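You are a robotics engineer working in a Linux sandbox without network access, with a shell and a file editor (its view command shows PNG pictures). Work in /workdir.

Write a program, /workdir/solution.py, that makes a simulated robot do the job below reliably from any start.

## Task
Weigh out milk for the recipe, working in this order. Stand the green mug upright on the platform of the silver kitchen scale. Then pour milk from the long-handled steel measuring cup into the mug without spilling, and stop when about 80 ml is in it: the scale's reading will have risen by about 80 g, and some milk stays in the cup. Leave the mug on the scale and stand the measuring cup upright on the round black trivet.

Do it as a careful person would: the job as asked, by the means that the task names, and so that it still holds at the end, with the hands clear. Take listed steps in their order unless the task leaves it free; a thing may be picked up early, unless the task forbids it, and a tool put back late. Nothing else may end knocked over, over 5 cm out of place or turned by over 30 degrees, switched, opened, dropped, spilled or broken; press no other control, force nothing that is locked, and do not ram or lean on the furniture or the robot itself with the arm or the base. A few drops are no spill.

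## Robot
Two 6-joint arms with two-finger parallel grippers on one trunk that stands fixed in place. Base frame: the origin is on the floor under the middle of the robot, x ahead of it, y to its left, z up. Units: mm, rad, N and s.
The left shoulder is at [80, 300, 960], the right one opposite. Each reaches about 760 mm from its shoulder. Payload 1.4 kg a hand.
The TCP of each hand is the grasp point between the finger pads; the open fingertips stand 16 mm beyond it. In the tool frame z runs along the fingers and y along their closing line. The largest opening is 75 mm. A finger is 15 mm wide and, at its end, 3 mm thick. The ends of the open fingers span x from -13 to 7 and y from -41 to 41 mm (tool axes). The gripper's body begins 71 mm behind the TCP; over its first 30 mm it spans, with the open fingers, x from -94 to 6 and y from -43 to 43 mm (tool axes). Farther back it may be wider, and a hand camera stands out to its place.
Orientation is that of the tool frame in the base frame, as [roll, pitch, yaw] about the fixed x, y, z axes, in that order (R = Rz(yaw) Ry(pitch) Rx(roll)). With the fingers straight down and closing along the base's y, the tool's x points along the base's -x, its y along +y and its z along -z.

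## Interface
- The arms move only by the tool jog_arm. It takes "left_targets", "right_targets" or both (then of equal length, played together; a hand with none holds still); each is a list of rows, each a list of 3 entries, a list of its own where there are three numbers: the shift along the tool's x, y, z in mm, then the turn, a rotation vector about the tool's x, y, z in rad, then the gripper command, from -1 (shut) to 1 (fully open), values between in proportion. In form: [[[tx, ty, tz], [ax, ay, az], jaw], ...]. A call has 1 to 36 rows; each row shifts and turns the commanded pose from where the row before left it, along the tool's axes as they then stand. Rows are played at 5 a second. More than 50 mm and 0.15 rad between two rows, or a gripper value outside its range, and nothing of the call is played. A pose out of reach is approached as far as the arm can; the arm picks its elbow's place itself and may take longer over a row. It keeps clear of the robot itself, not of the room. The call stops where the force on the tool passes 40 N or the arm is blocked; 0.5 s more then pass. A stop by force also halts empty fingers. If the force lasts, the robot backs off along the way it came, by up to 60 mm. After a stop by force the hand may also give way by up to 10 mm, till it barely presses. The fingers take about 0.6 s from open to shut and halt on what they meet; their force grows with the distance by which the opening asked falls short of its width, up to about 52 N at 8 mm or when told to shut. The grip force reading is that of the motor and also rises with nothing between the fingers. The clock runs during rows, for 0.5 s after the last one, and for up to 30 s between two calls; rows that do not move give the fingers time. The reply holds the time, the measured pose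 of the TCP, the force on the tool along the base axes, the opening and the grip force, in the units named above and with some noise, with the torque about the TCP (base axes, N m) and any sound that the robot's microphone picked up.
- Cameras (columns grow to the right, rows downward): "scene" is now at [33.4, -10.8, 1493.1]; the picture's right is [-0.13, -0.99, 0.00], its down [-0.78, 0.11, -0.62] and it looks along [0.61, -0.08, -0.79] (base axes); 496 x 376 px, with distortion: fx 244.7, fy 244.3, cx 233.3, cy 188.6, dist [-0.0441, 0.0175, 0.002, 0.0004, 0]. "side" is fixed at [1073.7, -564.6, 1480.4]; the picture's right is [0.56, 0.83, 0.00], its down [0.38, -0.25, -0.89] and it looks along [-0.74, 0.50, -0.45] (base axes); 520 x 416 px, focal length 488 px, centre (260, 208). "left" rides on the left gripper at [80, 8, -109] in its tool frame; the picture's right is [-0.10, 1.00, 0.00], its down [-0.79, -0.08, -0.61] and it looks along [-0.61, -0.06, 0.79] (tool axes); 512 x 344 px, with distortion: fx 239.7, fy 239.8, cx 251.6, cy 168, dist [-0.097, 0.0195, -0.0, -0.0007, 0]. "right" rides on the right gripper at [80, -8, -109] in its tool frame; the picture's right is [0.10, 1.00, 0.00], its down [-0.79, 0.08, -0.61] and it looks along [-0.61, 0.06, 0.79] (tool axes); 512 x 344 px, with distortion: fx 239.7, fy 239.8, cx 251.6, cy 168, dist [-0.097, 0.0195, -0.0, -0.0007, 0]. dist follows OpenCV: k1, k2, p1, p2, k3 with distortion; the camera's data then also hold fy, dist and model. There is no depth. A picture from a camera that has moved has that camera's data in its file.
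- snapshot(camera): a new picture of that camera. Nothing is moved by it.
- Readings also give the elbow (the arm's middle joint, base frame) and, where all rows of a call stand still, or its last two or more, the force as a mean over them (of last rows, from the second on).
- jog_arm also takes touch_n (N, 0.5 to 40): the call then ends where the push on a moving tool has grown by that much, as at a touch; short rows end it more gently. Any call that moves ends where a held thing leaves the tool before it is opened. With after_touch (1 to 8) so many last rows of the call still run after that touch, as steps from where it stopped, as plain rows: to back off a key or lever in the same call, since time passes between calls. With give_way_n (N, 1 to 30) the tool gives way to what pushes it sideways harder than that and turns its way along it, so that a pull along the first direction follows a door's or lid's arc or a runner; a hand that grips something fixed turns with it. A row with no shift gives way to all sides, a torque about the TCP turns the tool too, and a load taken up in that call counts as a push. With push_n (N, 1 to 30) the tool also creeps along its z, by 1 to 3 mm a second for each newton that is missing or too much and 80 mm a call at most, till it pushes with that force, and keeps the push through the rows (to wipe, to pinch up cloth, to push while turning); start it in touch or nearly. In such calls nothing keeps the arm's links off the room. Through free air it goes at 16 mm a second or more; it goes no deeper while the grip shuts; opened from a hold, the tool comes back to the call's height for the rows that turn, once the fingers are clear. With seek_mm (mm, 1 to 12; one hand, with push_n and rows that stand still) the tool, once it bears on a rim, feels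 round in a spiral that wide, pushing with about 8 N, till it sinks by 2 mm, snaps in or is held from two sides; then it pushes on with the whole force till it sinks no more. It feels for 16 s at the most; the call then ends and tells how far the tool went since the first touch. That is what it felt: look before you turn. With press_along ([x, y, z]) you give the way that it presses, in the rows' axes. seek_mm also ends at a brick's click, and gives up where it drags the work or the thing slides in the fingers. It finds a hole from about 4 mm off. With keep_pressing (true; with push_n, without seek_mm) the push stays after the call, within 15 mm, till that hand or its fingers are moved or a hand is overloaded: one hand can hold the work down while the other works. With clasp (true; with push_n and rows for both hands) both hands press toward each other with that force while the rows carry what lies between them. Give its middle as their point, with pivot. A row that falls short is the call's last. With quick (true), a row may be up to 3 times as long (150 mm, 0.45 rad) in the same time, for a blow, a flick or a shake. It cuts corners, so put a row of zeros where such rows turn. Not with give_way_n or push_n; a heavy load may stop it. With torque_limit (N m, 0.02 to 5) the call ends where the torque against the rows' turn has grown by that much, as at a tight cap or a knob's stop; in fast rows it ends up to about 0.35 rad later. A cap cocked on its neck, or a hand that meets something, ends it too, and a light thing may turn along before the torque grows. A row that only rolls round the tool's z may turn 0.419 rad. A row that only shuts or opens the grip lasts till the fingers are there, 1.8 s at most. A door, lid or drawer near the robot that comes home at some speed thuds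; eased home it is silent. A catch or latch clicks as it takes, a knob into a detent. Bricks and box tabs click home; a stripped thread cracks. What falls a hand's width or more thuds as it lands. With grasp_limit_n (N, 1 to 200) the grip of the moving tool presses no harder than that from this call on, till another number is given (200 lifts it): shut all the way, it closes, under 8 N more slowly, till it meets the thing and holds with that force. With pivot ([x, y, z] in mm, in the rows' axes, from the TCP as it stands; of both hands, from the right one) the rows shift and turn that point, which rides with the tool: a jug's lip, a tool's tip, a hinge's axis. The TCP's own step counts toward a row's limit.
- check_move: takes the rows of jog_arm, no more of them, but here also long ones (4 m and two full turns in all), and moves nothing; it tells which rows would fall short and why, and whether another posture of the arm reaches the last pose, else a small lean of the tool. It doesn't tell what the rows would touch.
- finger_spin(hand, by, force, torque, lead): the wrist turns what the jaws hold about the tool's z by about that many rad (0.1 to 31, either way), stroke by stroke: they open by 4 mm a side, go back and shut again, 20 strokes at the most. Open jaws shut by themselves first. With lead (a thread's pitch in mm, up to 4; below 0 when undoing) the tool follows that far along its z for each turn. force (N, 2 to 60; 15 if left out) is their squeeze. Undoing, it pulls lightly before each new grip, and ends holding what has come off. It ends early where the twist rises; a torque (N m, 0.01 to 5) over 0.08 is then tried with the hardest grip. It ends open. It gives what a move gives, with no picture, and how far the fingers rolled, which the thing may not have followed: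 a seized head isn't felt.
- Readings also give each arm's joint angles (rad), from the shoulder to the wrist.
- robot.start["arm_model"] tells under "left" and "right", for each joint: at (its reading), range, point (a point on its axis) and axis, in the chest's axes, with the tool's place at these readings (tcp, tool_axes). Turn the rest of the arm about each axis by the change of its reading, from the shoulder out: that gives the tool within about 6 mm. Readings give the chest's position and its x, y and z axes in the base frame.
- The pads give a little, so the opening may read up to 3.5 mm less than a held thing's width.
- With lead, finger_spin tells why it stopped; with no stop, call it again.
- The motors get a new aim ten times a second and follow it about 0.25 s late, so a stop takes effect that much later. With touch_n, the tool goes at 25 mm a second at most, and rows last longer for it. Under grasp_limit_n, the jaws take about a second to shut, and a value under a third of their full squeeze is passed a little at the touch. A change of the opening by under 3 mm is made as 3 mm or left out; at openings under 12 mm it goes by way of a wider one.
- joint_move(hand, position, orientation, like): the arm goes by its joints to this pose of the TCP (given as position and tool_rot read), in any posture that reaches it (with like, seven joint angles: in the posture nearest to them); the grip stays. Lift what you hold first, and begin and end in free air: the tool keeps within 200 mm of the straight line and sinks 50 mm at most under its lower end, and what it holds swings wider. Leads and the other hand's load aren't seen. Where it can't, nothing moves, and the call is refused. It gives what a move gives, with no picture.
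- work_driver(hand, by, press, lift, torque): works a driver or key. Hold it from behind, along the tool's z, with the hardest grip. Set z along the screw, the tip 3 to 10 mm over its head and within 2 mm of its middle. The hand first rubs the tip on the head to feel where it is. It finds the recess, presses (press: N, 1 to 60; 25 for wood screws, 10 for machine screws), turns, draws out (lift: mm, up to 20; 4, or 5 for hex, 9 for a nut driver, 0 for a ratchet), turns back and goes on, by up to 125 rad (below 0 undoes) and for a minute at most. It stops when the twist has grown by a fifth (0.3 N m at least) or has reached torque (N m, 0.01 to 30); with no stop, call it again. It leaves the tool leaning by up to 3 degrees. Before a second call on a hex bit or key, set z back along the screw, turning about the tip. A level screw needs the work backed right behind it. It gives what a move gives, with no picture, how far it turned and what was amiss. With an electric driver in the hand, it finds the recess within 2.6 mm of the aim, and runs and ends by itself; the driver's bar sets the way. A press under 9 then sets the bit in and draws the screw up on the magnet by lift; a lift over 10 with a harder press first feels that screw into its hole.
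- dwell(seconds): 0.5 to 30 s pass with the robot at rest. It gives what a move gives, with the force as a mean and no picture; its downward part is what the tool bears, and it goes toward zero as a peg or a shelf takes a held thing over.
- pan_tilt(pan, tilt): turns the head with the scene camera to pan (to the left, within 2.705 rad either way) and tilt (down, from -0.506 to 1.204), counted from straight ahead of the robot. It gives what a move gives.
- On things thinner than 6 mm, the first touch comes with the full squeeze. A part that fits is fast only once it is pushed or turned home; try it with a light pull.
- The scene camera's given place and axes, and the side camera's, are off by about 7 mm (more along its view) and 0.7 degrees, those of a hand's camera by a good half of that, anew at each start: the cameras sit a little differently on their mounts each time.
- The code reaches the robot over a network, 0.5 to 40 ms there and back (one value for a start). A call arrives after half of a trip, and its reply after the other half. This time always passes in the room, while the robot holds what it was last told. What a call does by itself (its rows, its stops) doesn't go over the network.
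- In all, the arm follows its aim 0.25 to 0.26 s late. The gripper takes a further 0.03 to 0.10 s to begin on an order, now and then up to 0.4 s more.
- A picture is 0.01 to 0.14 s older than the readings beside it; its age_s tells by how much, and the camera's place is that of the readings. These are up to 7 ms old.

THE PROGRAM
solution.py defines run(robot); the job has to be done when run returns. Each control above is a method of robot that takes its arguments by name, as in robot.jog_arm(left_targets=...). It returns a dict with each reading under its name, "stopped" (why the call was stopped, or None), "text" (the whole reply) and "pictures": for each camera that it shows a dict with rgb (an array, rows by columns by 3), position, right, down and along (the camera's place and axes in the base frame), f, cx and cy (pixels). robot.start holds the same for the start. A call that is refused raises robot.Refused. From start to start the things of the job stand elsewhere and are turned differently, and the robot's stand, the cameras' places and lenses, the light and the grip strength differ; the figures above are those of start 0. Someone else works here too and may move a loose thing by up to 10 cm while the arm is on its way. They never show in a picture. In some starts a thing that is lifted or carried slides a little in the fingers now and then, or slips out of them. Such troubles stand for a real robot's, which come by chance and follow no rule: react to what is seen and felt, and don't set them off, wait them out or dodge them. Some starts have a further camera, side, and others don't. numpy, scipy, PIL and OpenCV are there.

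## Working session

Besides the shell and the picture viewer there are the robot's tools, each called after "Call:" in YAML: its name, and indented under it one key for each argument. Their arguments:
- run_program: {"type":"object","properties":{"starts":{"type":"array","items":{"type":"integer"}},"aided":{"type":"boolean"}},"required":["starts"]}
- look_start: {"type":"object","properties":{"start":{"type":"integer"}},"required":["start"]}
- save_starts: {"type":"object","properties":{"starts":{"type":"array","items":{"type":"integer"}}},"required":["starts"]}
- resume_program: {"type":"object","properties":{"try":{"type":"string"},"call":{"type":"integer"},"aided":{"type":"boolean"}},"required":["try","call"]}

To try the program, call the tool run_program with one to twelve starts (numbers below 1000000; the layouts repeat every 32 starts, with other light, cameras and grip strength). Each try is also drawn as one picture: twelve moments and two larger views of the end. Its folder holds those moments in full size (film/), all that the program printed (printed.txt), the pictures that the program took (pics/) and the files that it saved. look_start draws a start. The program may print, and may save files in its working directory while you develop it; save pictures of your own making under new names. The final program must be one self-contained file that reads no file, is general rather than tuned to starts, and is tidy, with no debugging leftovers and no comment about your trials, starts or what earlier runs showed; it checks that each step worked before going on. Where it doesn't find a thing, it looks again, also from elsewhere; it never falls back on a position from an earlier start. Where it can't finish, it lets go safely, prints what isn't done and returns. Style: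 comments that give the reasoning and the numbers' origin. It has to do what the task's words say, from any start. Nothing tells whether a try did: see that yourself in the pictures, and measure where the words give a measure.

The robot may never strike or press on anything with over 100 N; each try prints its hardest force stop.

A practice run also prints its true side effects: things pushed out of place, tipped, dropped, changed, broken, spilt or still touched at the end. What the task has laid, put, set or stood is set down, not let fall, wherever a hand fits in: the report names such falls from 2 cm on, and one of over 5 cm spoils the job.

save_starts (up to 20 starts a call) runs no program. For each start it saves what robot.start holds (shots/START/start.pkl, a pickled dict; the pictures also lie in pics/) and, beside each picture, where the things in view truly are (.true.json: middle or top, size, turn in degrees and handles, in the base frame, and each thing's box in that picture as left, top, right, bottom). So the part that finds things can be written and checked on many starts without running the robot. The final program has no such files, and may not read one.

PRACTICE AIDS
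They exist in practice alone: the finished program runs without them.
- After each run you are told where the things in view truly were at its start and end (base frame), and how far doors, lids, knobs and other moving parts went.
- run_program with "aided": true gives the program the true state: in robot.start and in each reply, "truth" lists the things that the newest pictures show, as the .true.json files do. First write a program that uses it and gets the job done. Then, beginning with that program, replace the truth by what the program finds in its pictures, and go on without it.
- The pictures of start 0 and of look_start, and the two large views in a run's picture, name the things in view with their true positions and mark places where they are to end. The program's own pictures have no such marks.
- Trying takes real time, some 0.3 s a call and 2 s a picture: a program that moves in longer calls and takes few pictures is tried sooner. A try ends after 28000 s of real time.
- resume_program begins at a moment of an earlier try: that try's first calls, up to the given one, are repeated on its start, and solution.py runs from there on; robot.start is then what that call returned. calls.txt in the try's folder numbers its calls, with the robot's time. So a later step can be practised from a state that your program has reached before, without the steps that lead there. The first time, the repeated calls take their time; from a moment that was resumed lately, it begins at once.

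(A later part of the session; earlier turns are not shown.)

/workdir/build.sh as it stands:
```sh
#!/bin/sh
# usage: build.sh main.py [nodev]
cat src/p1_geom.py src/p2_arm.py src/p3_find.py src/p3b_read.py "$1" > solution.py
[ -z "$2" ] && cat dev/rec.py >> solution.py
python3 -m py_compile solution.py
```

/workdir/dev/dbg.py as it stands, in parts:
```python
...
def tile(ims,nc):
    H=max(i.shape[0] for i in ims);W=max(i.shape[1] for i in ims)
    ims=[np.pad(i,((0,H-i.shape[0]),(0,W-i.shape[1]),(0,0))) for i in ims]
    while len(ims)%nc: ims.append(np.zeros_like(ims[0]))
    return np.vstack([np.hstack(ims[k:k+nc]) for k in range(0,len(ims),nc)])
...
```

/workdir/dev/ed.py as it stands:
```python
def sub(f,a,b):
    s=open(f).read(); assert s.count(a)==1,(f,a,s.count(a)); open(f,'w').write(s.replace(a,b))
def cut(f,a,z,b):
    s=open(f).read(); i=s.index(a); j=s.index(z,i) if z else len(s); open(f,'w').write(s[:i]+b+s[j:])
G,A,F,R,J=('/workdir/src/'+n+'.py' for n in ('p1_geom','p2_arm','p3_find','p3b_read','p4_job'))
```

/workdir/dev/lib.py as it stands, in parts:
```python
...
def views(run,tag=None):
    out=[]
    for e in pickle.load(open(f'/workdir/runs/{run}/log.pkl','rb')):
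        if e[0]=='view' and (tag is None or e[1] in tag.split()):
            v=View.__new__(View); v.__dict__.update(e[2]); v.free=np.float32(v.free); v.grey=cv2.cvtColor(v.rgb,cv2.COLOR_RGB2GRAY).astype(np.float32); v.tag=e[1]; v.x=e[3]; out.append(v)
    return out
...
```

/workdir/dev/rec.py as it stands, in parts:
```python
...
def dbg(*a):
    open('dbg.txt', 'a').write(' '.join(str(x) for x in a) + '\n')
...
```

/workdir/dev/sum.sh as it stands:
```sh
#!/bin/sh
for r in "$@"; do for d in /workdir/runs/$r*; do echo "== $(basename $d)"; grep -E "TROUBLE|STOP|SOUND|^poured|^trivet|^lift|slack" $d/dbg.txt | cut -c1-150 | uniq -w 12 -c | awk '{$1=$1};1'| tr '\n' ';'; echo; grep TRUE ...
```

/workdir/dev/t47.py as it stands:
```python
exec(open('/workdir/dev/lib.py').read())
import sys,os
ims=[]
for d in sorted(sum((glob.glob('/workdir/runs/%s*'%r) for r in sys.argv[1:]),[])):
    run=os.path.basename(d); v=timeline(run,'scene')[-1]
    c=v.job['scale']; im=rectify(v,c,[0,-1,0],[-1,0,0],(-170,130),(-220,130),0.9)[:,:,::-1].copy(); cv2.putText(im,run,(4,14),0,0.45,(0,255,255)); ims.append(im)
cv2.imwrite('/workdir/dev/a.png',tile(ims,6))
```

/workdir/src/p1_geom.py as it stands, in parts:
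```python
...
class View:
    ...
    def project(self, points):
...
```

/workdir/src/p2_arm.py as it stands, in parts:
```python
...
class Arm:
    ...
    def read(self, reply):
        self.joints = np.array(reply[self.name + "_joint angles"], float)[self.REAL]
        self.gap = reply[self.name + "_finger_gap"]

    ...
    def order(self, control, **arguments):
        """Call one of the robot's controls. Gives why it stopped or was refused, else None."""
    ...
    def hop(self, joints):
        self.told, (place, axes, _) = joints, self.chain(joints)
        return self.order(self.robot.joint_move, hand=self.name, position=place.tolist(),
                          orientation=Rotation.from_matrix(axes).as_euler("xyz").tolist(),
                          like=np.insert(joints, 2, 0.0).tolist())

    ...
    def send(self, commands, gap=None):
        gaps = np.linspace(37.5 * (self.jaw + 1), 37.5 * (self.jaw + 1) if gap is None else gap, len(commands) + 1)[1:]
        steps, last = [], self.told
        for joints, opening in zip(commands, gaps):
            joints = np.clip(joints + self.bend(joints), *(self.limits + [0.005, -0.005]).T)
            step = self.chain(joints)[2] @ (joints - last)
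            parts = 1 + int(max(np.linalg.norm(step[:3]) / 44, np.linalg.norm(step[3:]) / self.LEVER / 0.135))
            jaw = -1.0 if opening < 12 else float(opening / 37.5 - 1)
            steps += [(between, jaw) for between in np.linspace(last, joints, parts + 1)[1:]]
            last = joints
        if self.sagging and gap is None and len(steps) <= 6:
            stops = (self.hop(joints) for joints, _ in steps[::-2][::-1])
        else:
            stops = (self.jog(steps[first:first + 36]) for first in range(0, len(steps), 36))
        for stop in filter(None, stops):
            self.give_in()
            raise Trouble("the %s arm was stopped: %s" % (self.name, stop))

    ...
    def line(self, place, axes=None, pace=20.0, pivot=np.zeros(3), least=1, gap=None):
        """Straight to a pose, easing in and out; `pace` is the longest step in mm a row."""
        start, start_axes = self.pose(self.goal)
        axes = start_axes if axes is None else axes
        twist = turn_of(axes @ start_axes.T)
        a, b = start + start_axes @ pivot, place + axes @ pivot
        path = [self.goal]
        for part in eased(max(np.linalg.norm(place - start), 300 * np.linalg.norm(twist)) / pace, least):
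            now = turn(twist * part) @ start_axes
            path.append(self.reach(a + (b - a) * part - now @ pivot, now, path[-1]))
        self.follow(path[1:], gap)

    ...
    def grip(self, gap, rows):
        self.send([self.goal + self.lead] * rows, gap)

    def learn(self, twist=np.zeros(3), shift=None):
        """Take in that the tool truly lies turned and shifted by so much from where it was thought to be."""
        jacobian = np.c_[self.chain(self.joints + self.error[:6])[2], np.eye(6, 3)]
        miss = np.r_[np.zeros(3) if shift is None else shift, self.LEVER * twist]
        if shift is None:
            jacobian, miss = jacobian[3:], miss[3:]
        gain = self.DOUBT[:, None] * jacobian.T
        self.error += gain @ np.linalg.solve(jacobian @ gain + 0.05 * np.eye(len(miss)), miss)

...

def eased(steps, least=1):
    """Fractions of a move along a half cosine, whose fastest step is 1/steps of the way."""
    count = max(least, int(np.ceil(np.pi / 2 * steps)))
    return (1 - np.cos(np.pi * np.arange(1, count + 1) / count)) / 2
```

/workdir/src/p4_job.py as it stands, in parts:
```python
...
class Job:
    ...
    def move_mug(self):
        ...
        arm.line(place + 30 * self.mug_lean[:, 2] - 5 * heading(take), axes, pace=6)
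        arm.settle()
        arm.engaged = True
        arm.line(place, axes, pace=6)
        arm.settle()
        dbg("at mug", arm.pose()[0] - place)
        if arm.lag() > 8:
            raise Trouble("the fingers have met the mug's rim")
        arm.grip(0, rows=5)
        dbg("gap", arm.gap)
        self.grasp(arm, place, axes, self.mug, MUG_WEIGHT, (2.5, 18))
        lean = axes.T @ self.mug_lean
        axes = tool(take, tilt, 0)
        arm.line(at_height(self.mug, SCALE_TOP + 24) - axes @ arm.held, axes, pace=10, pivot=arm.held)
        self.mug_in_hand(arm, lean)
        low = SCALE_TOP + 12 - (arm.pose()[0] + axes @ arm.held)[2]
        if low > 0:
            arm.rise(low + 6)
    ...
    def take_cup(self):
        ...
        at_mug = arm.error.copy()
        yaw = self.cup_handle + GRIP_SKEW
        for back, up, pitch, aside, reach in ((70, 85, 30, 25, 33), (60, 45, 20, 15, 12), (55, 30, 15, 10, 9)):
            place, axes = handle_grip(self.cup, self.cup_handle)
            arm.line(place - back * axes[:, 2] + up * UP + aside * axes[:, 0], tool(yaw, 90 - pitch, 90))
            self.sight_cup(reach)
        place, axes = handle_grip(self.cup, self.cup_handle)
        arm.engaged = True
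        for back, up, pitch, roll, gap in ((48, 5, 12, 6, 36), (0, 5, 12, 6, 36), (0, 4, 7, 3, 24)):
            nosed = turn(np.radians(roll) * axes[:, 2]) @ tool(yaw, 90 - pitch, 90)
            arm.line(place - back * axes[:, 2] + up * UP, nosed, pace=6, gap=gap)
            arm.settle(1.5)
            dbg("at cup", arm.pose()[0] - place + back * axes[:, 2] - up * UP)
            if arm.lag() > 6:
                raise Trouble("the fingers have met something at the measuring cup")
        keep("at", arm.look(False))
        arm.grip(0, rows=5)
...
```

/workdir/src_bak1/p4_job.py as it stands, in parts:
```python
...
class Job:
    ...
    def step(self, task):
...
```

```bash
cd /workdir && python3 - <<'E'
exec(open('/workdir/dev/ed.py').read())
sub(J,"((48, 5, 12, 6, 36), (0, 5, 12, 6, 36), (0, 4, 7, 3, 24))","((48, 2, 7, -5, 36), (0, 2, 7, -5, 36), (0, 3, 2.5, -4, 24))")
sub(J,"""        arm.grip(0, rows=5)
        dbg("shut",""","""        arm.shut_gently()
        dbg("shut",""")
sub(A,"""    def learn(self""","""    def shut_gently(self):
        self.jaw = -1.0
        for limit in (42, 200):
            self.order(self.robot.jog_arm, grasp_limit_n=limit, **{self.name + "_targets": [[[0, 0, 0], [0, 0, 0], -1]] * 4})

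    def learn(self""")
E
sed -n '/^lift/,$p' runs/028_start42/dbg.txt | grep -v " sq" | cut -c1-110 | awk '/^tip/{printf "%s | ",$0; next} /^read/{printf "%s %s | ",$1,$2; next} {print}' | head -70
```

```text
lift 2.1 [ 1.4 -0.3  1.9]
watch r [1.3 0.5 2.4] 0.90
spot [-7.4 -0.3  1.1] 0.92 TRUE tilt 10 mid/lat/h [-0.9  6.5 54. ]
watch r [-0.5  9.7 19. ] 0.66
watch r [ 0.8 11.1 14.4] 0.89
spot [ 0.5  3.  -1.3] 0.73 TRUE tilt 11 mid/lat/h [ 5.6 -0.6 22.8]
scale r [ 0.5 -0.7 -0.2] 0.75
watch r [0.9 0.3 2.9] 0.88
spot [ -0.2  -0.4 -19.7] 0.57 TRUE tilt 11 mid/lat/h [ 6.2  0.2 19.8]
STOP 93 stopped in row 3 (left hand): the arm was blocked; the commanded pose is now the measured one
sag [  1.4  -3.8 -28.2]
read 300 | spot [0.3 3.4 9.3] 0.68 TRUE tilt 11 mid/lat/h [ 5.4  0.8 24.8]
read 300 | poured 0
STOP 99 stopped in row 14 (left hand): the arm was blocked; the commanded pose is now the measured one
sag [  0.8  -3.4 -15.6]
watch r [-1.5  8.5 19.4] 0.72
watch r [ 1.5 12.1 18. ] 0.90
spot [2.6 8.3 3.2] 0.72 TRUE tilt 11 mid/lat/h [ 9.7  1.3 28.8]
scale r [-0.1  0.9 -0.3] 0.78
watch r [0.2 0.1 3.3] 0.87
spot [0.8 4.7 0.7] 0.84 TRUE tilt 11 mid/lat/h [ 9.7  1.3 26.8]
read 300 | spot [0.4 2.  3. ] 0.81 TRUE tilt 11 mid/lat/h [ 9.   0.5 31.8]
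tip 13.0 | read 300 | spot [ 1.7 -0.7 -0.4] 0.79 TRUE tilt 13 mid/lat/h [ 5.6 -0.6 27.3]
tip 16.0 | read 300 | spot [-2.1 -3.5  1.5] 0.56 TRUE tilt 16 mid/lat/h [ 4.1 -1.4 18.7]
tip 19.0 | read 300 | spot [-1.4 -1.2 -0.6] 0.60 TRUE tilt 19 mid/lat/h [ 5.1 -0.5 20.3]
tip 22.0 | read 300 | spot [-1.4 -0.5 -0.2] 0.68 TRUE tilt 22 mid/lat/h [ 4.5  0.2 16.9]
tip 25.0 | read 300 | spot [-1.4 -0.6  0.7] 0.82 TRUE tilt 25 mid/lat/h [ 5.9  0.4 21.7]
tip 28.0 | read 300 | spot [-0.1 -0.4 -0.2] 0.76 TRUE tilt 28 mid/lat/h [ 5.4  0.9 15.7]
tip 31.0 | read 304 | spot [ 1.1 -0.5 -1.7] 0.80 TRUE tilt 31 mid/lat/h [ 3.5  0.6 18.8]
tip 34.0 | read 315 | spot [ 1.2  0.3 -0.5] 0.75 TRUE tilt 34 mid/lat/h [ 4.   1.1 17.2]
tip 37.0 | read 327 | spot [2.2 0.4 1.1] 0.80 TRUE tilt 37 mid/lat/h [ 3.2  0.8 17.6]
tip 40.0 | read 337 | spot [ 1.2 -0.7  1.5] 0.75 TRUE tilt 40 mid/lat/h [ 2.   1.1 16.3]
tip 43.0 | read 348 | spot [-0.6 -0.2 -0.2] 0.84 TRUE tilt 43 mid/lat/h [ 2.9  1.6 20. ]
tip 46.0 | read 359 | spot [ 1.1  0.2 -1. ] 0.82 TRUE tilt 46 mid/lat/h [ 0.7  1.5 15.2]
tip 49.0 | read 368 | spot [-1.3 -0.4 -1. ] 0.88 TRUE tilt 49 mid/lat/h [ 1.9  1.8 17.4]
tip 52.0 | read 376 | spot [-1.2  0.1  0.4] 0.83 TRUE tilt 52 mid/lat/h [-0.4  1.  15.8]
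tip 53.0 | read 377 | spot [-1.5 -0.1  0.3] 0.88 TRUE tilt 53 mid/lat/h [-0.1  0.9 19.3]
tip 53.8 | read 380 | spot [-1.  -0.5  0.5] 0.82 TRUE tilt 53 mid/lat/h [-0.2  1.4 15.4]
STOP 185 stopped in row 14 (left hand): the arm was blocked; the commanded pose is now the measured one
sag [  6.1   0.1 -15.3]
read 381 | poured 81
trivet [ -8.6  -8.4 -10.3] 0.67
low [-0.1  0.6  5.5]
down 5 [-0.2  0.7 -1.2]
  mug [ 638.5 -115.6  900. ] 0.85
  scale [608.8 -98.3 918. ] -1.2 ['0.23', '0.51']
  trivet near [464.  190.6 900. ] 0.69
  cup [470.6 190.2 900. ] -45.0 0.60
TODO [] 213
```

```bash
cd /workdir && python3 - <<'E'
exec(open('/workdir/dev/ed.py').read())
sub(A,"""        steps, last = [], self.told
""","""        steps, strides, last = [], [], self.told
""")
sub(A,"""            parts = 1 + int(max(np.linalg.norm(step[:3]) / 44, np.linalg.norm(step[3:]) / self.LEVER / 0.135))
""","""            strides.append(stride(step[:3], step[3:] / self.LEVER))
            parts = 1 + int(strides[-1] / 42)
""")
sub(A,"""        if self.sagging and gap is None and len(steps) <= 6:
            stops = (self.hop(joints) for joints, _ in steps[::-2][::-1])""","""        if self.sagging and gap is None and max(strides) < 11:
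            stops = (self.hop(joints) for joints, _ in steps)""")
sub(A,"eased(max(np.linalg.norm(place - start), 300 * np.linalg.norm(twist)) / pace, least)","eased(stride(place - start, twist) / pace, least)")
sub(A,"""def eased(steps""","""def stride(shift, twist):
    return max(np.linalg.norm(shift), 300 * np.linalg.norm(twist))


def eased(steps""")
E
./build.sh src/p4_job.py
```

```text
(no output)
```

Call:
run_program:
  starts: [42,74,53,61,35,38,43,44,46,51]

```text
start 42: the program ran to its end; ended at 341 s after 289 calls; force stops 0; side effects: none; picture: runs/037_start42/film.png
truly, at the start (base frame, mm): mug middle [550.0, -336.0, 947.0], turned 9.0 degrees; kitchen scale pan top [638.0, -100.0, 918.0], turned -90.0 degrees; measuring cup middle [709.0, 23.0, 926.0], turned -90.0 degrees; trivet top [470.0, 192.0, 918.0], turned -46.0 degrees; trivet middle [470.0, 192.0, 909.0], turned -46.0 degrees; kitchen scale tare button middle [534.0, -155.0, 919.0], slid to -0.0 (shut 0.0, open 2.0); top right drawer unit drawer middle [609.0, -250.0, 781.0], slid to 0.0 (shut 0.0, open 475.0); kitchen scale middle [620.0, -100.0, 909.0], turned -90.0 degrees; second right drawer unit drawer middle [609.0, -250.0, 637.0], slid to 0.0 (shut 0.0, open 475.0); right base cupboard door middle [409.0, 151.0, 511.0], turned to 0.0 degrees (shut 0.0, open 108.0)
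truly, at the end (base frame, mm): mug middle [646.0, -110.0, 965.0], turned 10.0 degrees; kitchen scale pan top [638.0, -100.0, 918.0], turned -90.0 degrees; measuring cup middle [506.0, 155.0, 944.0], turned -52.0 degrees; trivet top [470.0, 192.0, 918.0], turned -46.0 degrees; trivet middle [470.0, 192.0, 909.0], turned -46.0 degrees; kitchen scale tare button middle [534.0, -155.0, 919.0], slid to -0.0 (shut 0.0, open 2.0)
truly, parts that move: kitchen scale tare button slides from 0 (shut) to 2 (open) mm: -0 at the start, -0 to -0 on the way, -0 at the end; top right drawer unit drawer slides from 0 (shut) to 475 (open) mm: 0 at the start, 0 to 0 on the way, 0 at the end; second right drawer unit drawer slides from 0 (shut) to 475 (open) mm: 0 at the start, 0 to 0 on the way, 0 at the end; right base cupboard door turns from 0 (shut) to 108 (open) degrees: 0 at the start, 0 to 0 on the way, 0 at the end
The scale's reading rose by 79 g; 80 g were asked.

start 74: the program ran to its end; ended at 314 s after 244 calls; force stops 0; side effects: none; picture: runs/037_start74/film.png
truly, at the start (base frame, mm): mug middle [550.0, -336.0, 947.0], turned 9.0 degrees; kitchen scale pan top [638.0, -100.0, 918.0], turned -90.0 degrees; measuring cup middle [709.0, 23.0, 926.0], turned -90.0 degrees; trivet top [470.0, 192.0, 918.0], turned -46.0 degrees; trivet middle [470.0, 192.0, 909.0], turned -46.0 degrees; kitchen scale tare button middle [534.0, -155.0, 919.0], slid to -0.0 (shut 0.0, open 2.0); top right drawer unit drawer middle [609.0, -250.0, 781.0], slid to 0.0 (shut 0.0, open 475.0); kitchen scale middle [620.0, -100.0, 909.0], turned -90.0 degrees; second right drawer unit drawer middle [609.0, -250.0, 637.0], slid to 0.0 (shut 0.0, open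 475.0); right base cupboard door middle [409.0, 151.0, 511.0], turned to 0.0 degrees (shut 0.0, open 108.0)
truly, at the end (base frame, mm): mug middle [646.0, -107.0, 965.0], turned 11.0 degrees; kitchen scale pan top [638.0, -100.0, 918.0], turned -90.0 degrees; measuring cup middle [494.0, 156.0, 944.0], turned -40.0 degrees; trivet top [470.0, 192.0, 918.0], turned -46.0 degrees; trivet middle [470.0, 192.0, 909.0], turned -46.0 degrees; kitchen scale tare button middle [534.0, -155.0, 919.0], slid to -0.0 (shut 0.0, open 2.0)
truly, parts that move: kitchen scale tare button slides from 0 (shut) to 2 (open) mm: -0 at the start, -0 to -0 on the way, -0 at the end; top right drawer unit drawer slides from 0 (shut) to 475 (open) mm: 0 at the start, 0 to 0 on the way, 0 at the end; second right drawer unit drawer slides from 0 (shut) to 475 (open) mm: 0 at the start, 0 to 0 on the way, 0 at the end; right base cupboard door turns from 0 (shut) to 108 (open) degrees: 0 at the start, 0 to 0 on the way, 0 at the end
The scale's reading rose by 79 g; 80 g were asked.

start 53: the program ran to its end; ended at 280 s after 154 calls; force stops 0; side effects: none; picture: runs/037_start53/film.png
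truly, at the start (base frame, mm): mug middle [504.0, -340.0, 947.0], turned 100.0 degrees; kitchen scale pan top [588.0, -50.0, 918.0], turned -90.0 degrees; measuring cup middle [659.0, 73.0, 926.0], turned -90.0 degrees; trivet top [468.0, 218.0, 918.0], turned 90.0 degrees; trivet middle [468.0, 218.0, 909.0], turned 90.0 degrees; crumb tub middle [722.0, 375.0, 926.0], turned -73.0 degrees; kitchen scale tare button middle [484.0, -105.0, 919.0], slid to -0.0 (shut 0.0, open 2.0)
truly, at the end (base frame, mm): mug middle [569.0, -48.0, 965.0], turned 149.0 degrees; kitchen scale pan top [588.0, -50.0, 918.0], turned -90.0 degrees; measuring cup middle [494.0, 179.0, 944.0], turned -61.0 degrees; trivet top [468.0, 218.0, 918.0], turned 90.0 degrees; trivet middle [468.0, 218.0, 909.0], turned 90.0 degrees; kitchen scale tare button middle [484.0, -105.0, 919.0], slid to -0.0 (shut 0.0, open 2.0)
truly, parts that move: kitchen scale tare button slides from 0 (shut) to 2 (open) mm: -0 at the start, -0 to -0 on the way, -0 at the end; top right drawer unit drawer slides from 0 (shut) to 475 (open) mm: 0 at the start, 0 to 0 on the way, 0 at the end; second right drawer unit drawer slides from 0 (shut) to 475 (open) mm: 0 at the start, 0 to 0 on the way, 0 at the end
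Starting over: the mug is not where it was.
The scale's reading rose by 79 g; 80 g were asked.

start 61: the program ran to its end; ended at 306 s after 162 calls; force stops 0; side effects: none; picture: runs/037_start61/film.png
truly, at the start (base frame, mm): mug middle [537.0, -343.0, 947.0], turned -126.0 degrees; kitchen scale pan top [588.0, -50.0, 918.0], turned -90.0 degrees; measuring cup middle [659.0, 73.0, 926.0], turned -90.0 degrees; trivet top [428.0, 254.0, 918.0], turned -165.0 degrees; trivet middle [428.0, 254.0, 909.0], turned -165.0 degrees; crumb tub middle [722.0, 375.0, 926.0], turned -73.0 degrees
truly, at the end (base frame, mm): mug middle [567.0, -80.0, 965.0], turned -99.0 degrees; kitchen scale pan top [588.0, -50.0, 918.0], turned -90.0 degrees; measuring cup middle [462.0, 214.0, 944.0], turned -37.0 degrees; trivet top [428.0, 254.0, 918.0], turned -165.0 degrees; trivet middle [428.0, 254.0, 909.0], turned -165.0 degrees; kitchen scale tare button middle [484.0, -105.0, 919.0], slid to -0.0 (shut 0.0, open 2.0)
truly, parts that move: kitchen scale tare button slides from 0 (shut) to 2 (open) mm: -0 at the start, -0 to -0 on the way, -0 at the end; top right drawer unit drawer slides from 0 (shut) to 475 (open) mm: 0 at the start, 0 to 0 on the way, 0 at the end; second right drawer unit drawer slides from 0 (shut) to 475 (open) mm: 0 at the start, 0 to 0 on the way, 0 at the end
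Starting over: the measuring cup is not where it was.
The scale's reading rose by 80 g; 80 g were asked.

start 35: the program ran to its end; ended at 255 s after 145 calls; force stops 0; side effects: none; picture: runs/037_start35/film.png
truly, at the start (base frame, mm): mug middle [595.0, -231.0, 947.0], turned 131.0 degrees; kitchen scale pan top [638.0, -50.0, 918.0], turned -90.0 degrees; measuring cup middle [709.0, 73.0, 926.0], turned -90.0 degrees; trivet top [525.0, 183.0, 918.0], turned -85.0 degrees; trivet middle [525.0, 183.0, 909.0], turned -85.0 degrees; kitchen scale tare button middle [534.0, -105.0, 919.0], slid to -0.0 (shut 0.0, open 2.0); top right drawer unit drawer middle [609.0, -200.0, 781.0], slid to 0.0 (shut 0.0, open 475.0); right base cupboard door middle [409.0, 201.0, 511.0], turned to 0.0 degrees (shut 0.0, open 108.0); kitchen scale middle [620.0, -50.0, 909.0], turned -90.0 degrees; second right drawer unit drawer middle [609.0, -200.0, 637.0], slid to 0.0 (shut 0.0, open 475.0)
truly, at the end (base frame, mm): mug middle [623.0, -54.0, 965.0], turned 148.0 degrees; kitchen scale pan top [638.0, -50.0, 918.0], turned -90.0 degrees; measuring cup middle [533.0, 140.0, 944.0], turned -70.0 degrees; trivet top [525.0, 183.0, 918.0], turned -85.0 degrees; trivet middle [525.0, 183.0, 909.0], turned -85.0 degrees
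truly, parts that move: kitchen scale tare button slides from 0 (shut) to 2 (open) mm: -0 at the start, -0 to -0 on the way, -0 at the end; top right drawer unit drawer slides from 0 (shut) to 475 (open) mm: 0 at the start, 0 to 0 on the way, 0 at the end; right base cupboard door turns from 0 (shut) to 108 (open) degrees: 0 at the start, 0 to 0 on the way, 0 at the end; second right drawer unit drawer slides from 0 (shut) to 475 (open) mm: 0 at the start, 0 to 0 on the way, 0 at the end
The scale's reading rose by 80 g; 80 g were asked.

start 38: the program ran to its end; ended at 260 s after 143 calls; force stops 0; side effects: none; picture: runs/037_start38/film.png
truly, at the start (base frame, mm): mug middle [473.0, -280.0, 947.0], turned 98.0 degrees; kitchen scale pan top [638.0, -100.0, 918.0], turned -90.0 degrees; measuring cup middle [709.0, 23.0, 926.0], turned -90.0 degrees; trivet top [480.0, 167.0, 918.0], turned -83.0 degrees; trivet middle [480.0, 167.0, 909.0], turned -83.0 degrees; kitchen scale tare button middle [534.0, -155.0, 919.0], slid to -0.0 (shut 0.0, open 2.0); top right drawer unit drawer middle [609.0, -250.0, 781.0], slid to 0.0 (shut 0.0, open 475.0); kitchen scale middle [620.0, -100.0, 909.0], turned -90.0 degrees; second right drawer unit drawer middle [609.0, -250.0, 637.0], slid to 0.0 (shut 0.0, open 475.0); right base cupboard door middle [409.0, 151.0, 511.0], turned to 0.0 degrees (shut 0.0, open 108.0)
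truly, at the end (base frame, mm): mug middle [618.0, -103.0, 965.0], turned 140.0 degrees; kitchen scale pan top [638.0, -100.0, 918.0], turned -90.0 degrees; measuring cup middle [494.0, 122.0, 944.0], turned -75.0 degrees; trivet top [480.0, 167.0, 918.0], turned -83.0 degrees; trivet middle [480.0, 167.0, 909.0], turned -83.0 degrees; kitchen scale tare button middle [534.0, -155.0, 919.0], slid to -0.0 (shut 0.0, open 2.0)
truly, parts that move: kitchen scale tare button slides from 0 (shut) to 2 (open) mm: -0 at the start, -0 to -0 on the way, -0 at the end; top right drawer unit drawer slides from 0 (shut) to 475 (open) mm: 0 at the start, 0 to 0 on the way, 0 at the end; second right drawer unit drawer slides from 0 (shut) to 475 (open) mm: 0 at the start, 0 to 0 on the way, 0 at the end; right base cupboard door turns from 0 (shut) to 108 (open) degrees: 0 at the start, 0 to 0 on the way, 0 at the end
The scale's reading rose by 80 g; 80 g were asked.

start 43: the program ran to its end; ended at 263 s after 153 calls; force stops 0; side effects: none; picture: runs/037_start43/film.png
truly, at the start (base frame, mm): mug middle [492.0, -288.0, 947.0], turned -40.0 degrees; kitchen scale pan top [638.0, -100.0, 918.0], turned -90.0 degrees; measuring cup middle [709.0, 23.0, 926.0], turned -90.0 degrees; trivet top [500.0, 121.0, 918.0], turned -171.0 degrees; trivet middle [500.0, 121.0, 909.0], turned -171.0 degrees; kitchen scale tare button middle [534.0, -155.0, 919.0], slid to -0.0 (shut 0.0, open 2.0); top right drawer unit drawer middle [609.0, -250.0, 781.0], slid to 0.0 (shut 0.0, open 475.0); kitchen scale middle [620.0, -100.0, 909.0], turned -90.0 degrees; second right drawer unit drawer middle [609.0, -250.0, 637.0], slid to 0.0 (shut 0.0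, open 475.0); right base cupboard door middle [409.0, 151.0, 511.0], turned to 0.0 degrees (shut 0.0, open 108.0)
truly, at the end (base frame, mm): mug middle [646.0, -111.0, 965.0], turned -17.0 degrees; kitchen scale pan top [638.0, -100.0, 918.0], turned -90.0 degrees; measuring cup middle [499.0, 82.0, 944.0], turned -84.0 degrees; trivet top [500.0, 121.0, 918.0], turned -171.0 degrees; kitchen scale tare button middle [534.0, -155.0, 919.0], slid to -0.0 (shut 0.0, open 2.0); trivet middle [500.0, 121.0, 909.0], turned -171.0 degrees
truly, parts that move: kitchen scale tare button slides from 0 (shut) to 2 (open) mm: -0 at the start, -0 to -0 on the way, -0 at the end; top right drawer unit drawer slides from 0 (shut) to 475 (open) mm: 0 at the start, 0 to 0 on the way, 0 at the end; second right drawer unit drawer slides from 0 (shut) to 475 (open) mm: 0 at the start, 0 to 0 on the way, 0 at the end; right base cupboard door turns from 0 (shut) to 108 (open) degrees: 0 at the start, 0 to 0 on the way, 0 at the end
The scale's reading rose by 77 g; 80 g were asked.

start 44: the program ran to its end; ended at 249 s after 138 calls; force stops 0; side effects: none; picture: runs/037_start44/film.png
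truly, at the start (base frame, mm): mug middle [578.0, -277.0, 947.0], turned -81.0 degrees; kitchen scale pan top [638.0, -100.0, 918.0], turned -90.0 degrees; measuring cup middle [709.0, 23.0, 926.0], turned -90.0 degrees; trivet top [496.0, 103.0, 918.0], turned 90.0 degrees; kitchen scale tare button middle [534.0, -155.0, 919.0], slid to -0.0 (shut 0.0, open 2.0); trivet middle [496.0, 103.0, 909.0], turned 90.0 degrees; top right drawer unit drawer middle [609.0, -250.0, 781.0], slid to 0.0 (shut 0.0, open 475.0); kitchen scale middle [620.0, -100.0, 909.0], turned -90.0 degrees; second right drawer unit drawer middle [609.0, -250.0, 637.0], slid to 0.0 (shut 0.0, open 475.0); right base cupboard door middle [409.0, 151.0, 511.0], turned to 0.0 degrees (shut 0.0, open 108.0)
truly, at the end (base frame, mm): mug middle [638.0, -134.0, 965.0], turned -56.0 degrees; kitchen scale pan top [638.0, -100.0, 918.0], turned -90.0 degrees; measuring cup middle [493.0, 66.0, 944.0], turned -86.0 degrees; trivet top [496.0, 103.0, 918.0], turned 90.0 degrees; kitchen scale tare button middle [534.0, -155.0, 919.0], slid to -0.0 (shut 0.0, open 2.0)
truly, parts that move: kitchen scale tare button slides from 0 (shut) to 2 (open) mm: -0 at the start, -0 to -0 on the way, -0 at the end; top right drawer unit drawer slides from 0 (shut) to 475 (open) mm: 0 at the start, 0 to 0 on the way, 0 at the end; second right drawer unit drawer slides from 0 (shut) to 475 (open) mm: 0 at the start, 0 to 0 on the way, 0 at the end; right base cupboard door turns from 0 (shut) to 108 (open) degrees: 0 at the start, 0 to 0 on the way, 0 at the end
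The scale's reading rose by 81 g; 80 g were asked.

start 46: the program ran to its end; ended at 269 s after 146 calls; force stops 0; side effects: none; picture: runs/037_start46/film.png
truly, at the start (base frame, mm): mug middle [466.0, -226.0, 947.0], turned 79.0 degrees; kitchen scale pan top [638.0, -50.0, 918.0], turned -90.0 degrees; measuring cup middle [709.0, 73.0, 926.0], turned -90.0 degrees; trivet top [496.0, 227.0, 918.0], turned 175.0 degrees; trivet middle [496.0, 227.0, 909.0], turned 175.0 degrees; kitchen scale tare button middle [534.0, -105.0, 919.0], slid to -0.0 (shut 0.0, open 2.0); top right drawer unit drawer middle [609.0, -200.0, 781.0], slid to 0.0 (shut 0.0, open 475.0); kitchen scale middle [620.0, -50.0, 909.0], turned -90.0 degrees; second right drawer unit drawer middle [609.0, -200.0, 637.0], slid to 0.0 (shut 0.0, open 475.0); right base cupboard door middle [409.0, 201.0, 511.0], turned to 0.0 degrees (shut 0.0, open 108.0)
truly, at the end (base frame, mm): mug middle [620.0, -52.0, 965.0], turned 135.0 degrees; kitchen scale pan top [638.0, -50.0, 918.0], turned -90.0 degrees; measuring cup middle [510.0, 184.0, 944.0], turned -75.0 degrees; trivet top [496.0, 227.0, 918.0], turned 175.0 degrees; trivet middle [496.0, 227.0, 909.0], turned 175.0 degrees
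truly, parts that move: kitchen scale tare button slides from 0 (shut) to 2 (open) mm: -0 at the start, -0 to -0 on the way, -0 at the end; top right drawer unit drawer slides from 0 (shut) to 475 (open) mm: 0 at the start, 0 to 0 on the way, 0 at the end; second right drawer unit drawer slides from 0 (shut) to 475 (open) mm: 0 at the start, 0 to 0 on the way, 0 at the end; right base cupboard door turns from 0 (shut) to 108 (open) degrees: 0 at the start, 0 to 0 on the way, 0 at the end
The scale's reading rose by 79 g; 80 g were asked.

start 51: the program ran to its end; ended at 225 s after 123 calls; force stops 0; side effects: mug tipped; picture: runs/037_start51/film.png
truly, at the start (base frame, mm): mug middle [449.0, -174.0, 947.0], turned 99.0 degrees; kitchen scale pan top [638.0, -50.0, 918.0], turned -90.0 degrees; measuring cup middle [709.0, 73.0, 926.0], turned -90.0 degrees; trivet top [498.0, 184.0, 918.0], turned 22.0 degrees; trivet middle [498.0, 184.0, 909.0], turned 22.0 degrees; kitchen scale tare button middle [534.0, -105.0, 919.0], slid to -0.0 (shut 0.0, open 2.0); top right drawer unit drawer middle [609.0, -200.0, 781.0], slid to 0.0 (shut 0.0, open 475.0); right base cupboard door middle [409.0, 201.0, 511.0], turned to 0.0 degrees (shut 0.0, open 108.0); kitchen scale middle [620.0, -50.0, 909.0], turned -90.0 degrees; second right drawer unit drawer middle [609.0, -200.0, 637.0], slid to 0.0 (shut 0.0, open 475.0)
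truly, at the end (base frame, mm): mug middle [493.0, -232.0, 931.0], turned 177.0 degrees; kitchen scale pan top [638.0, -50.0, 918.0], turned -90.0 degrees; measuring cup middle [709.0, 73.0, 926.0], turned -90.0 degrees; trivet top [498.0, 184.0, 918.0], turned 22.0 degrees; trivet middle [498.0, 184.0, 909.0], turned 22.0 degrees
truly, parts that move: kitchen scale tare button slides from 0 (shut) to 2 (open) mm: -0 at the start, -0 to -0 on the way, -0 at the end; top right drawer unit drawer slides from 0 (shut) to 475 (open) mm: 0 at the start, 0 to 0 on the way, 0 at the end; right base cupboard door turns from 0 (shut) to 108 (open) degrees: 0 at the start, 0 to 0 on the way, 0 at the end; second right drawer unit drawer slides from 0 (shut) to 475 (open) mm: 0 at the start, 0 to 0 on the way, 0 at the end
Starting over: the right arm was stopped: stopped in row 20 (right hand): the held thing left the tool; the commanded pose is now the measured one.
Starting over: the mug is not where it was.
Starting over: the mug is not where it was.
Starting over: the mug is not where it was.
Starting over: the mug is not where it was.
Starting over: the mug is not where it was.
Starting over: the mug is not where it was.
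Starting over: the mug is not where it was.
Not done: stand the mug on the scale.
Not done: pour the milk.
Not done: stand the measuring cup on the trivet.
```

```bash
cd /workdir; dev/sum.sh 037 | grep -v "^  mid" | cut -c1-420; python3 dev/t47.py 037; grep -B8 -A8 "cup is not" runs/037_start61/dbg.txt | cut -c1-120; grep -E "^read|^tip|^spot|^poured" runs/037_start43/dbg.txt | tail -9
```

```text
== 037_start35
1 lift 2.3 [ 1.8 0.7 -1.6];1 poured 80;1 trivet [ -2.3 -2.5 -13.6] 0.72;
== 037_start38
1 lift 2.2 [ 2.1 -1.5 -1.6];1 poured 80;1 trivet [ -7.8 -20.9 -12.1] 0.65;
== 037_start42
1 STOP 63 stopped in row 8 (left hand): the arm was blocked; the commanded pose is now the measured one;1 lift 2.1 [ 1.4 -1.4 -0.4];1 STOP 205 stopped in row 14 (left hand): the arm was blocked; the commanded pose is now the measured one;1 poured 79;1 trivet [ -8.6 -10.8 -11.6] 0.68;
== 037_start43
1 lift 2.1 [0.8 0.7 4.5];1 poured 77;1 trivet [-11.4 -6.5 -21.2] 0.66;
== 037_start44
1 lift 2.4 [ 1.2 -0.1 1. ];1 poured 81;1 trivet [ -6. -2.9 -19.2] 0.70;
== 037_start46
1 lift 2.2 [ 0.4 -0.2 1.5];1 poured 79;1 trivet [ -5. -3.9 -23. ] 0.72;
== 037_start51
1 STOP 22 stopped in row 20 (right hand): the held thing left the tool; the commanded pose is now the measured one;8 TROUBLE the right arm was stopped: stopped in row 20 (right hand): the held thing left the tool; the commanded pose is now the measured one 22;
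== 037_start53
1 TROUBLE the mug is not where it was 12;1 lift 2.2 [ 0.7 -0.7 3.2];1 poured 79;1 trivet [ -5.8 3.8 -29. ] 0.66;
== 037_start61
1 TROUBLE the measuring cup is not where it was 48;1 lift 2.1 [0.9 1.3 1.8];1 poured 80;1 trivet [ -6.6 -8.2 -12.1] 0.69;
== 037_start74
1 lift 2.0 [ 0.9 -1.2 1.1];1 STOP 84 stopped in row 3 (left hand): the arm was blocked; the commanded pose is now the measured one;1 STOP 87 stopped in row 5 (left hand): the arm was blocked; the commanded pose is now the measured one;1 STOP 160 stopped in row 14 (left hand): the arm was blocked; the commanded pose is now the measured one;1 poured 79;1 trivet [ -4.7 -17. -15.9] 0.70;
 sq l [ 2.3 -0.8  1.3] 0.12 150
watch l [ 4.2  7.7 -3.5] 0.69
 sq l [-0.5 -0.3 -0.3] 0.12 162
cup [-1.   6.  10.3] 0.93
 sq l [0.1 0.2 0. ] 0.13 170
cup [-2.  -2.5 -3.7] 0.82
 sq l [-0.1  0.   0. ] 0.12 149
cup [ 1.6 -0.3 -2.1] 0.53
TROUBLE the measuring cup is not where it was 48
  mug [584.8 -67.4 900. ] 0.81
  scale [567.1 -53.8 918. ] -2.0 ['0.17', '0.52']
  trivet near [426.5 247.3 900. ] 0.76
  cup [654.5 113.6 900. ] -90.0 0.83
TODO ['pour the milk', 'stand the meas'] 54
 sq r [-1.5 -3.8  0.3] 0.14 264
scale r [18.2  2.2 -0.1] 0.68
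 sq r [-0.4  0.1 -0. ] 0.11 253
spot [3.9 0.8 0.2] 0.71 
tip 60.2
read 377 0.970 0.064
spot [3.4 1.  0.9] 0.70 
tip 61.0
read 380 0.944 0.033
spot [ 2.2 -1.  -0.2] 0.70 
read 377 0.977 0.066
poured 77
```

View /workdir/dev/a.png

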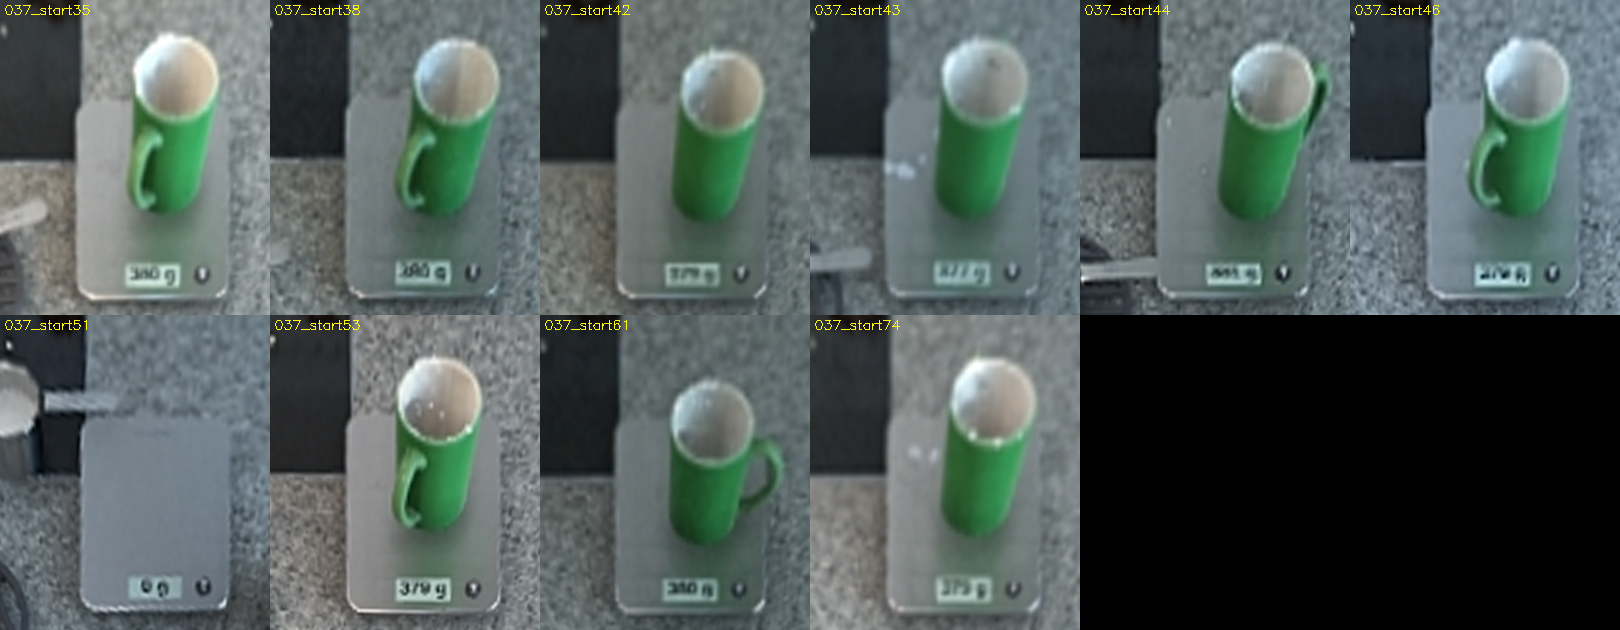

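```bash
cd /workdir && cat dev/dbg.py | head -30; python3 - <<'E'
exec(open('/workdir/dev/lib.py').read())
ims=[]
for run,c in (('028_start1',[552,-175,935]),('037_start51',[493,-232,935])):
    for v,h in ((views(run,'scene')[1],28),(views(run,'scale')[1],110),(views(run,'mug')[3],110)):
        p=np.int32(v.project(np.array(c,float))); im=cv2.getRectSubPix(v.rgb[:,:,::-1].copy(),(2*h,2*h),tuple(map(float,p))); ims.append(cv2.resize(im,(420,420),interpolation=cv2.INTER_CUBIC))
cv2.imwrite('/workdir/dev/a.png',tile(ims,3))
E
sed -n 18,26p runs/037_start51/dbg.txt
```

```text
import pickle
np.set_printoptions(precision=2,suppress=True,linewidth=200)
def draw(im,cam,X,col,sc=1,closed=True):
    if closed: X=np.vstack([X,X[:1]])
    uv=cam.project(X); ok=((X-cam.place)@cam.axes[:,2]>10)&(np.abs(uv)<2000).all(1)
    for i in range(len(uv)-1):
        if ok[i] and ok[i+1]: cv2.line(im,tuple(np.int32(((uv[i]+.5)*sc-.5)*16)),tuple(np.int32(((uv[i+1]+.5)*sc-.5)*16)),col,1,cv2.LINE_AA,4)
def rect(c,a,b):
    P=np.array([[a,b,0],[-a,b,0],[-a,-b,0],[a,-b,0],[a,b,0]])
    return np.array(c)+np.vstack([np.linspace(P[i],P[i+1],20) for i in range(4)])
def tile(ims,nc):
    H=max(i.shape[0] for i in ims);W=max(i.shape[1] for i in ims)
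    ims=[np.pad(i,((0,H-i.shape[0]),(0,W-i.shape[1]),(0,0))) for i in ims]
    while len(ims)%nc: ims.append(np.zeros_like(ims[0]))
    return np.vstack([np.hstack(ims[k:k+nc]) for k in range(0,len(ims),nc)])
def big(v,sc): return cv2.resize(v.rgb[:,:,::-1],None,fx=sc,fy=sc,interpolation=cv2.INTER_CUBIC)
def rectify(cam,o,ex,ey,xr,yr,ppm):
    xs=np.arange(xr[0],xr[1],1/ppm); ys=np.arange(yr[0],yr[1],1/ppm)
    X=np.array(o)+xs[None,:,None]*np.array(ex)+ys[:,None,None]*np.array(ey)
    uv=cam.project(X).astype(np.float32)
    return cv2.remap(cam.rgb,uv[...,0],uv[...,1],cv2.INTER_CUBIC)
def gridim(im,xr,yr,ppm,step=10):
    im=im[:,:,::-1].copy(); ov=im.copy()
    for x in range(int(np.ceil(xr[0]/step))*step,int(xr[1]),step):
        u=int((x-xr[0])*ppm); cv2.line(ov,(u,0),(u,im.shape[0]),(0,0,255) if x==0 else (0,255,255),1)
    for y in range(int(np.ceil(yr[0]/step))*step,int(yr[1]),step):
        v=int((y-yr[0])*ppm); cv2.line(ov,(0,v),(im.shape[1],v),(0,0,255) if y==0 else (0,255,255),1)
    im=cv2.addWeighted(im,0.8,ov,0.2,0)
    for x in range(int(np.ceil(xr[0]/step/2))*step*2,int(xr[1]),step*2): cv2.putText(im,str(x),(int((x-xr[0])*ppm),10),0,0.35,(0,0,255))
    for y in range(int(np.ceil(yr[0]/step/2))*step*2,int(yr[1]),step*2): cv2.putText(im,str(y),(0,int((y-yr[0])*ppm)),0,0.35,(0,0,255))
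gap 9.5
held 9.2 [ 3.  -3.3 -0.6] 3 0.87
STOP 22 stopped in row 20 (right hand): the held thing left the tool; the commanded pose is now the measured one
TROUBLE the right arm was stopped: stopped in row 20 (right hand): the held thing left the tool; the commanded pose is now the measured one 22
  mug [ 523.9 -232.9  900. ] 0.44
  scale [612.4 -49.2 918. ] -0.4 ['0.62', '0.62']
  trivet near [492.2 178.2 900. ] 0.74
  cup [698.5 113.8 900. ] -90.0 0.86
  mug [ 519.7 -230.5  900. ] 0.38
```

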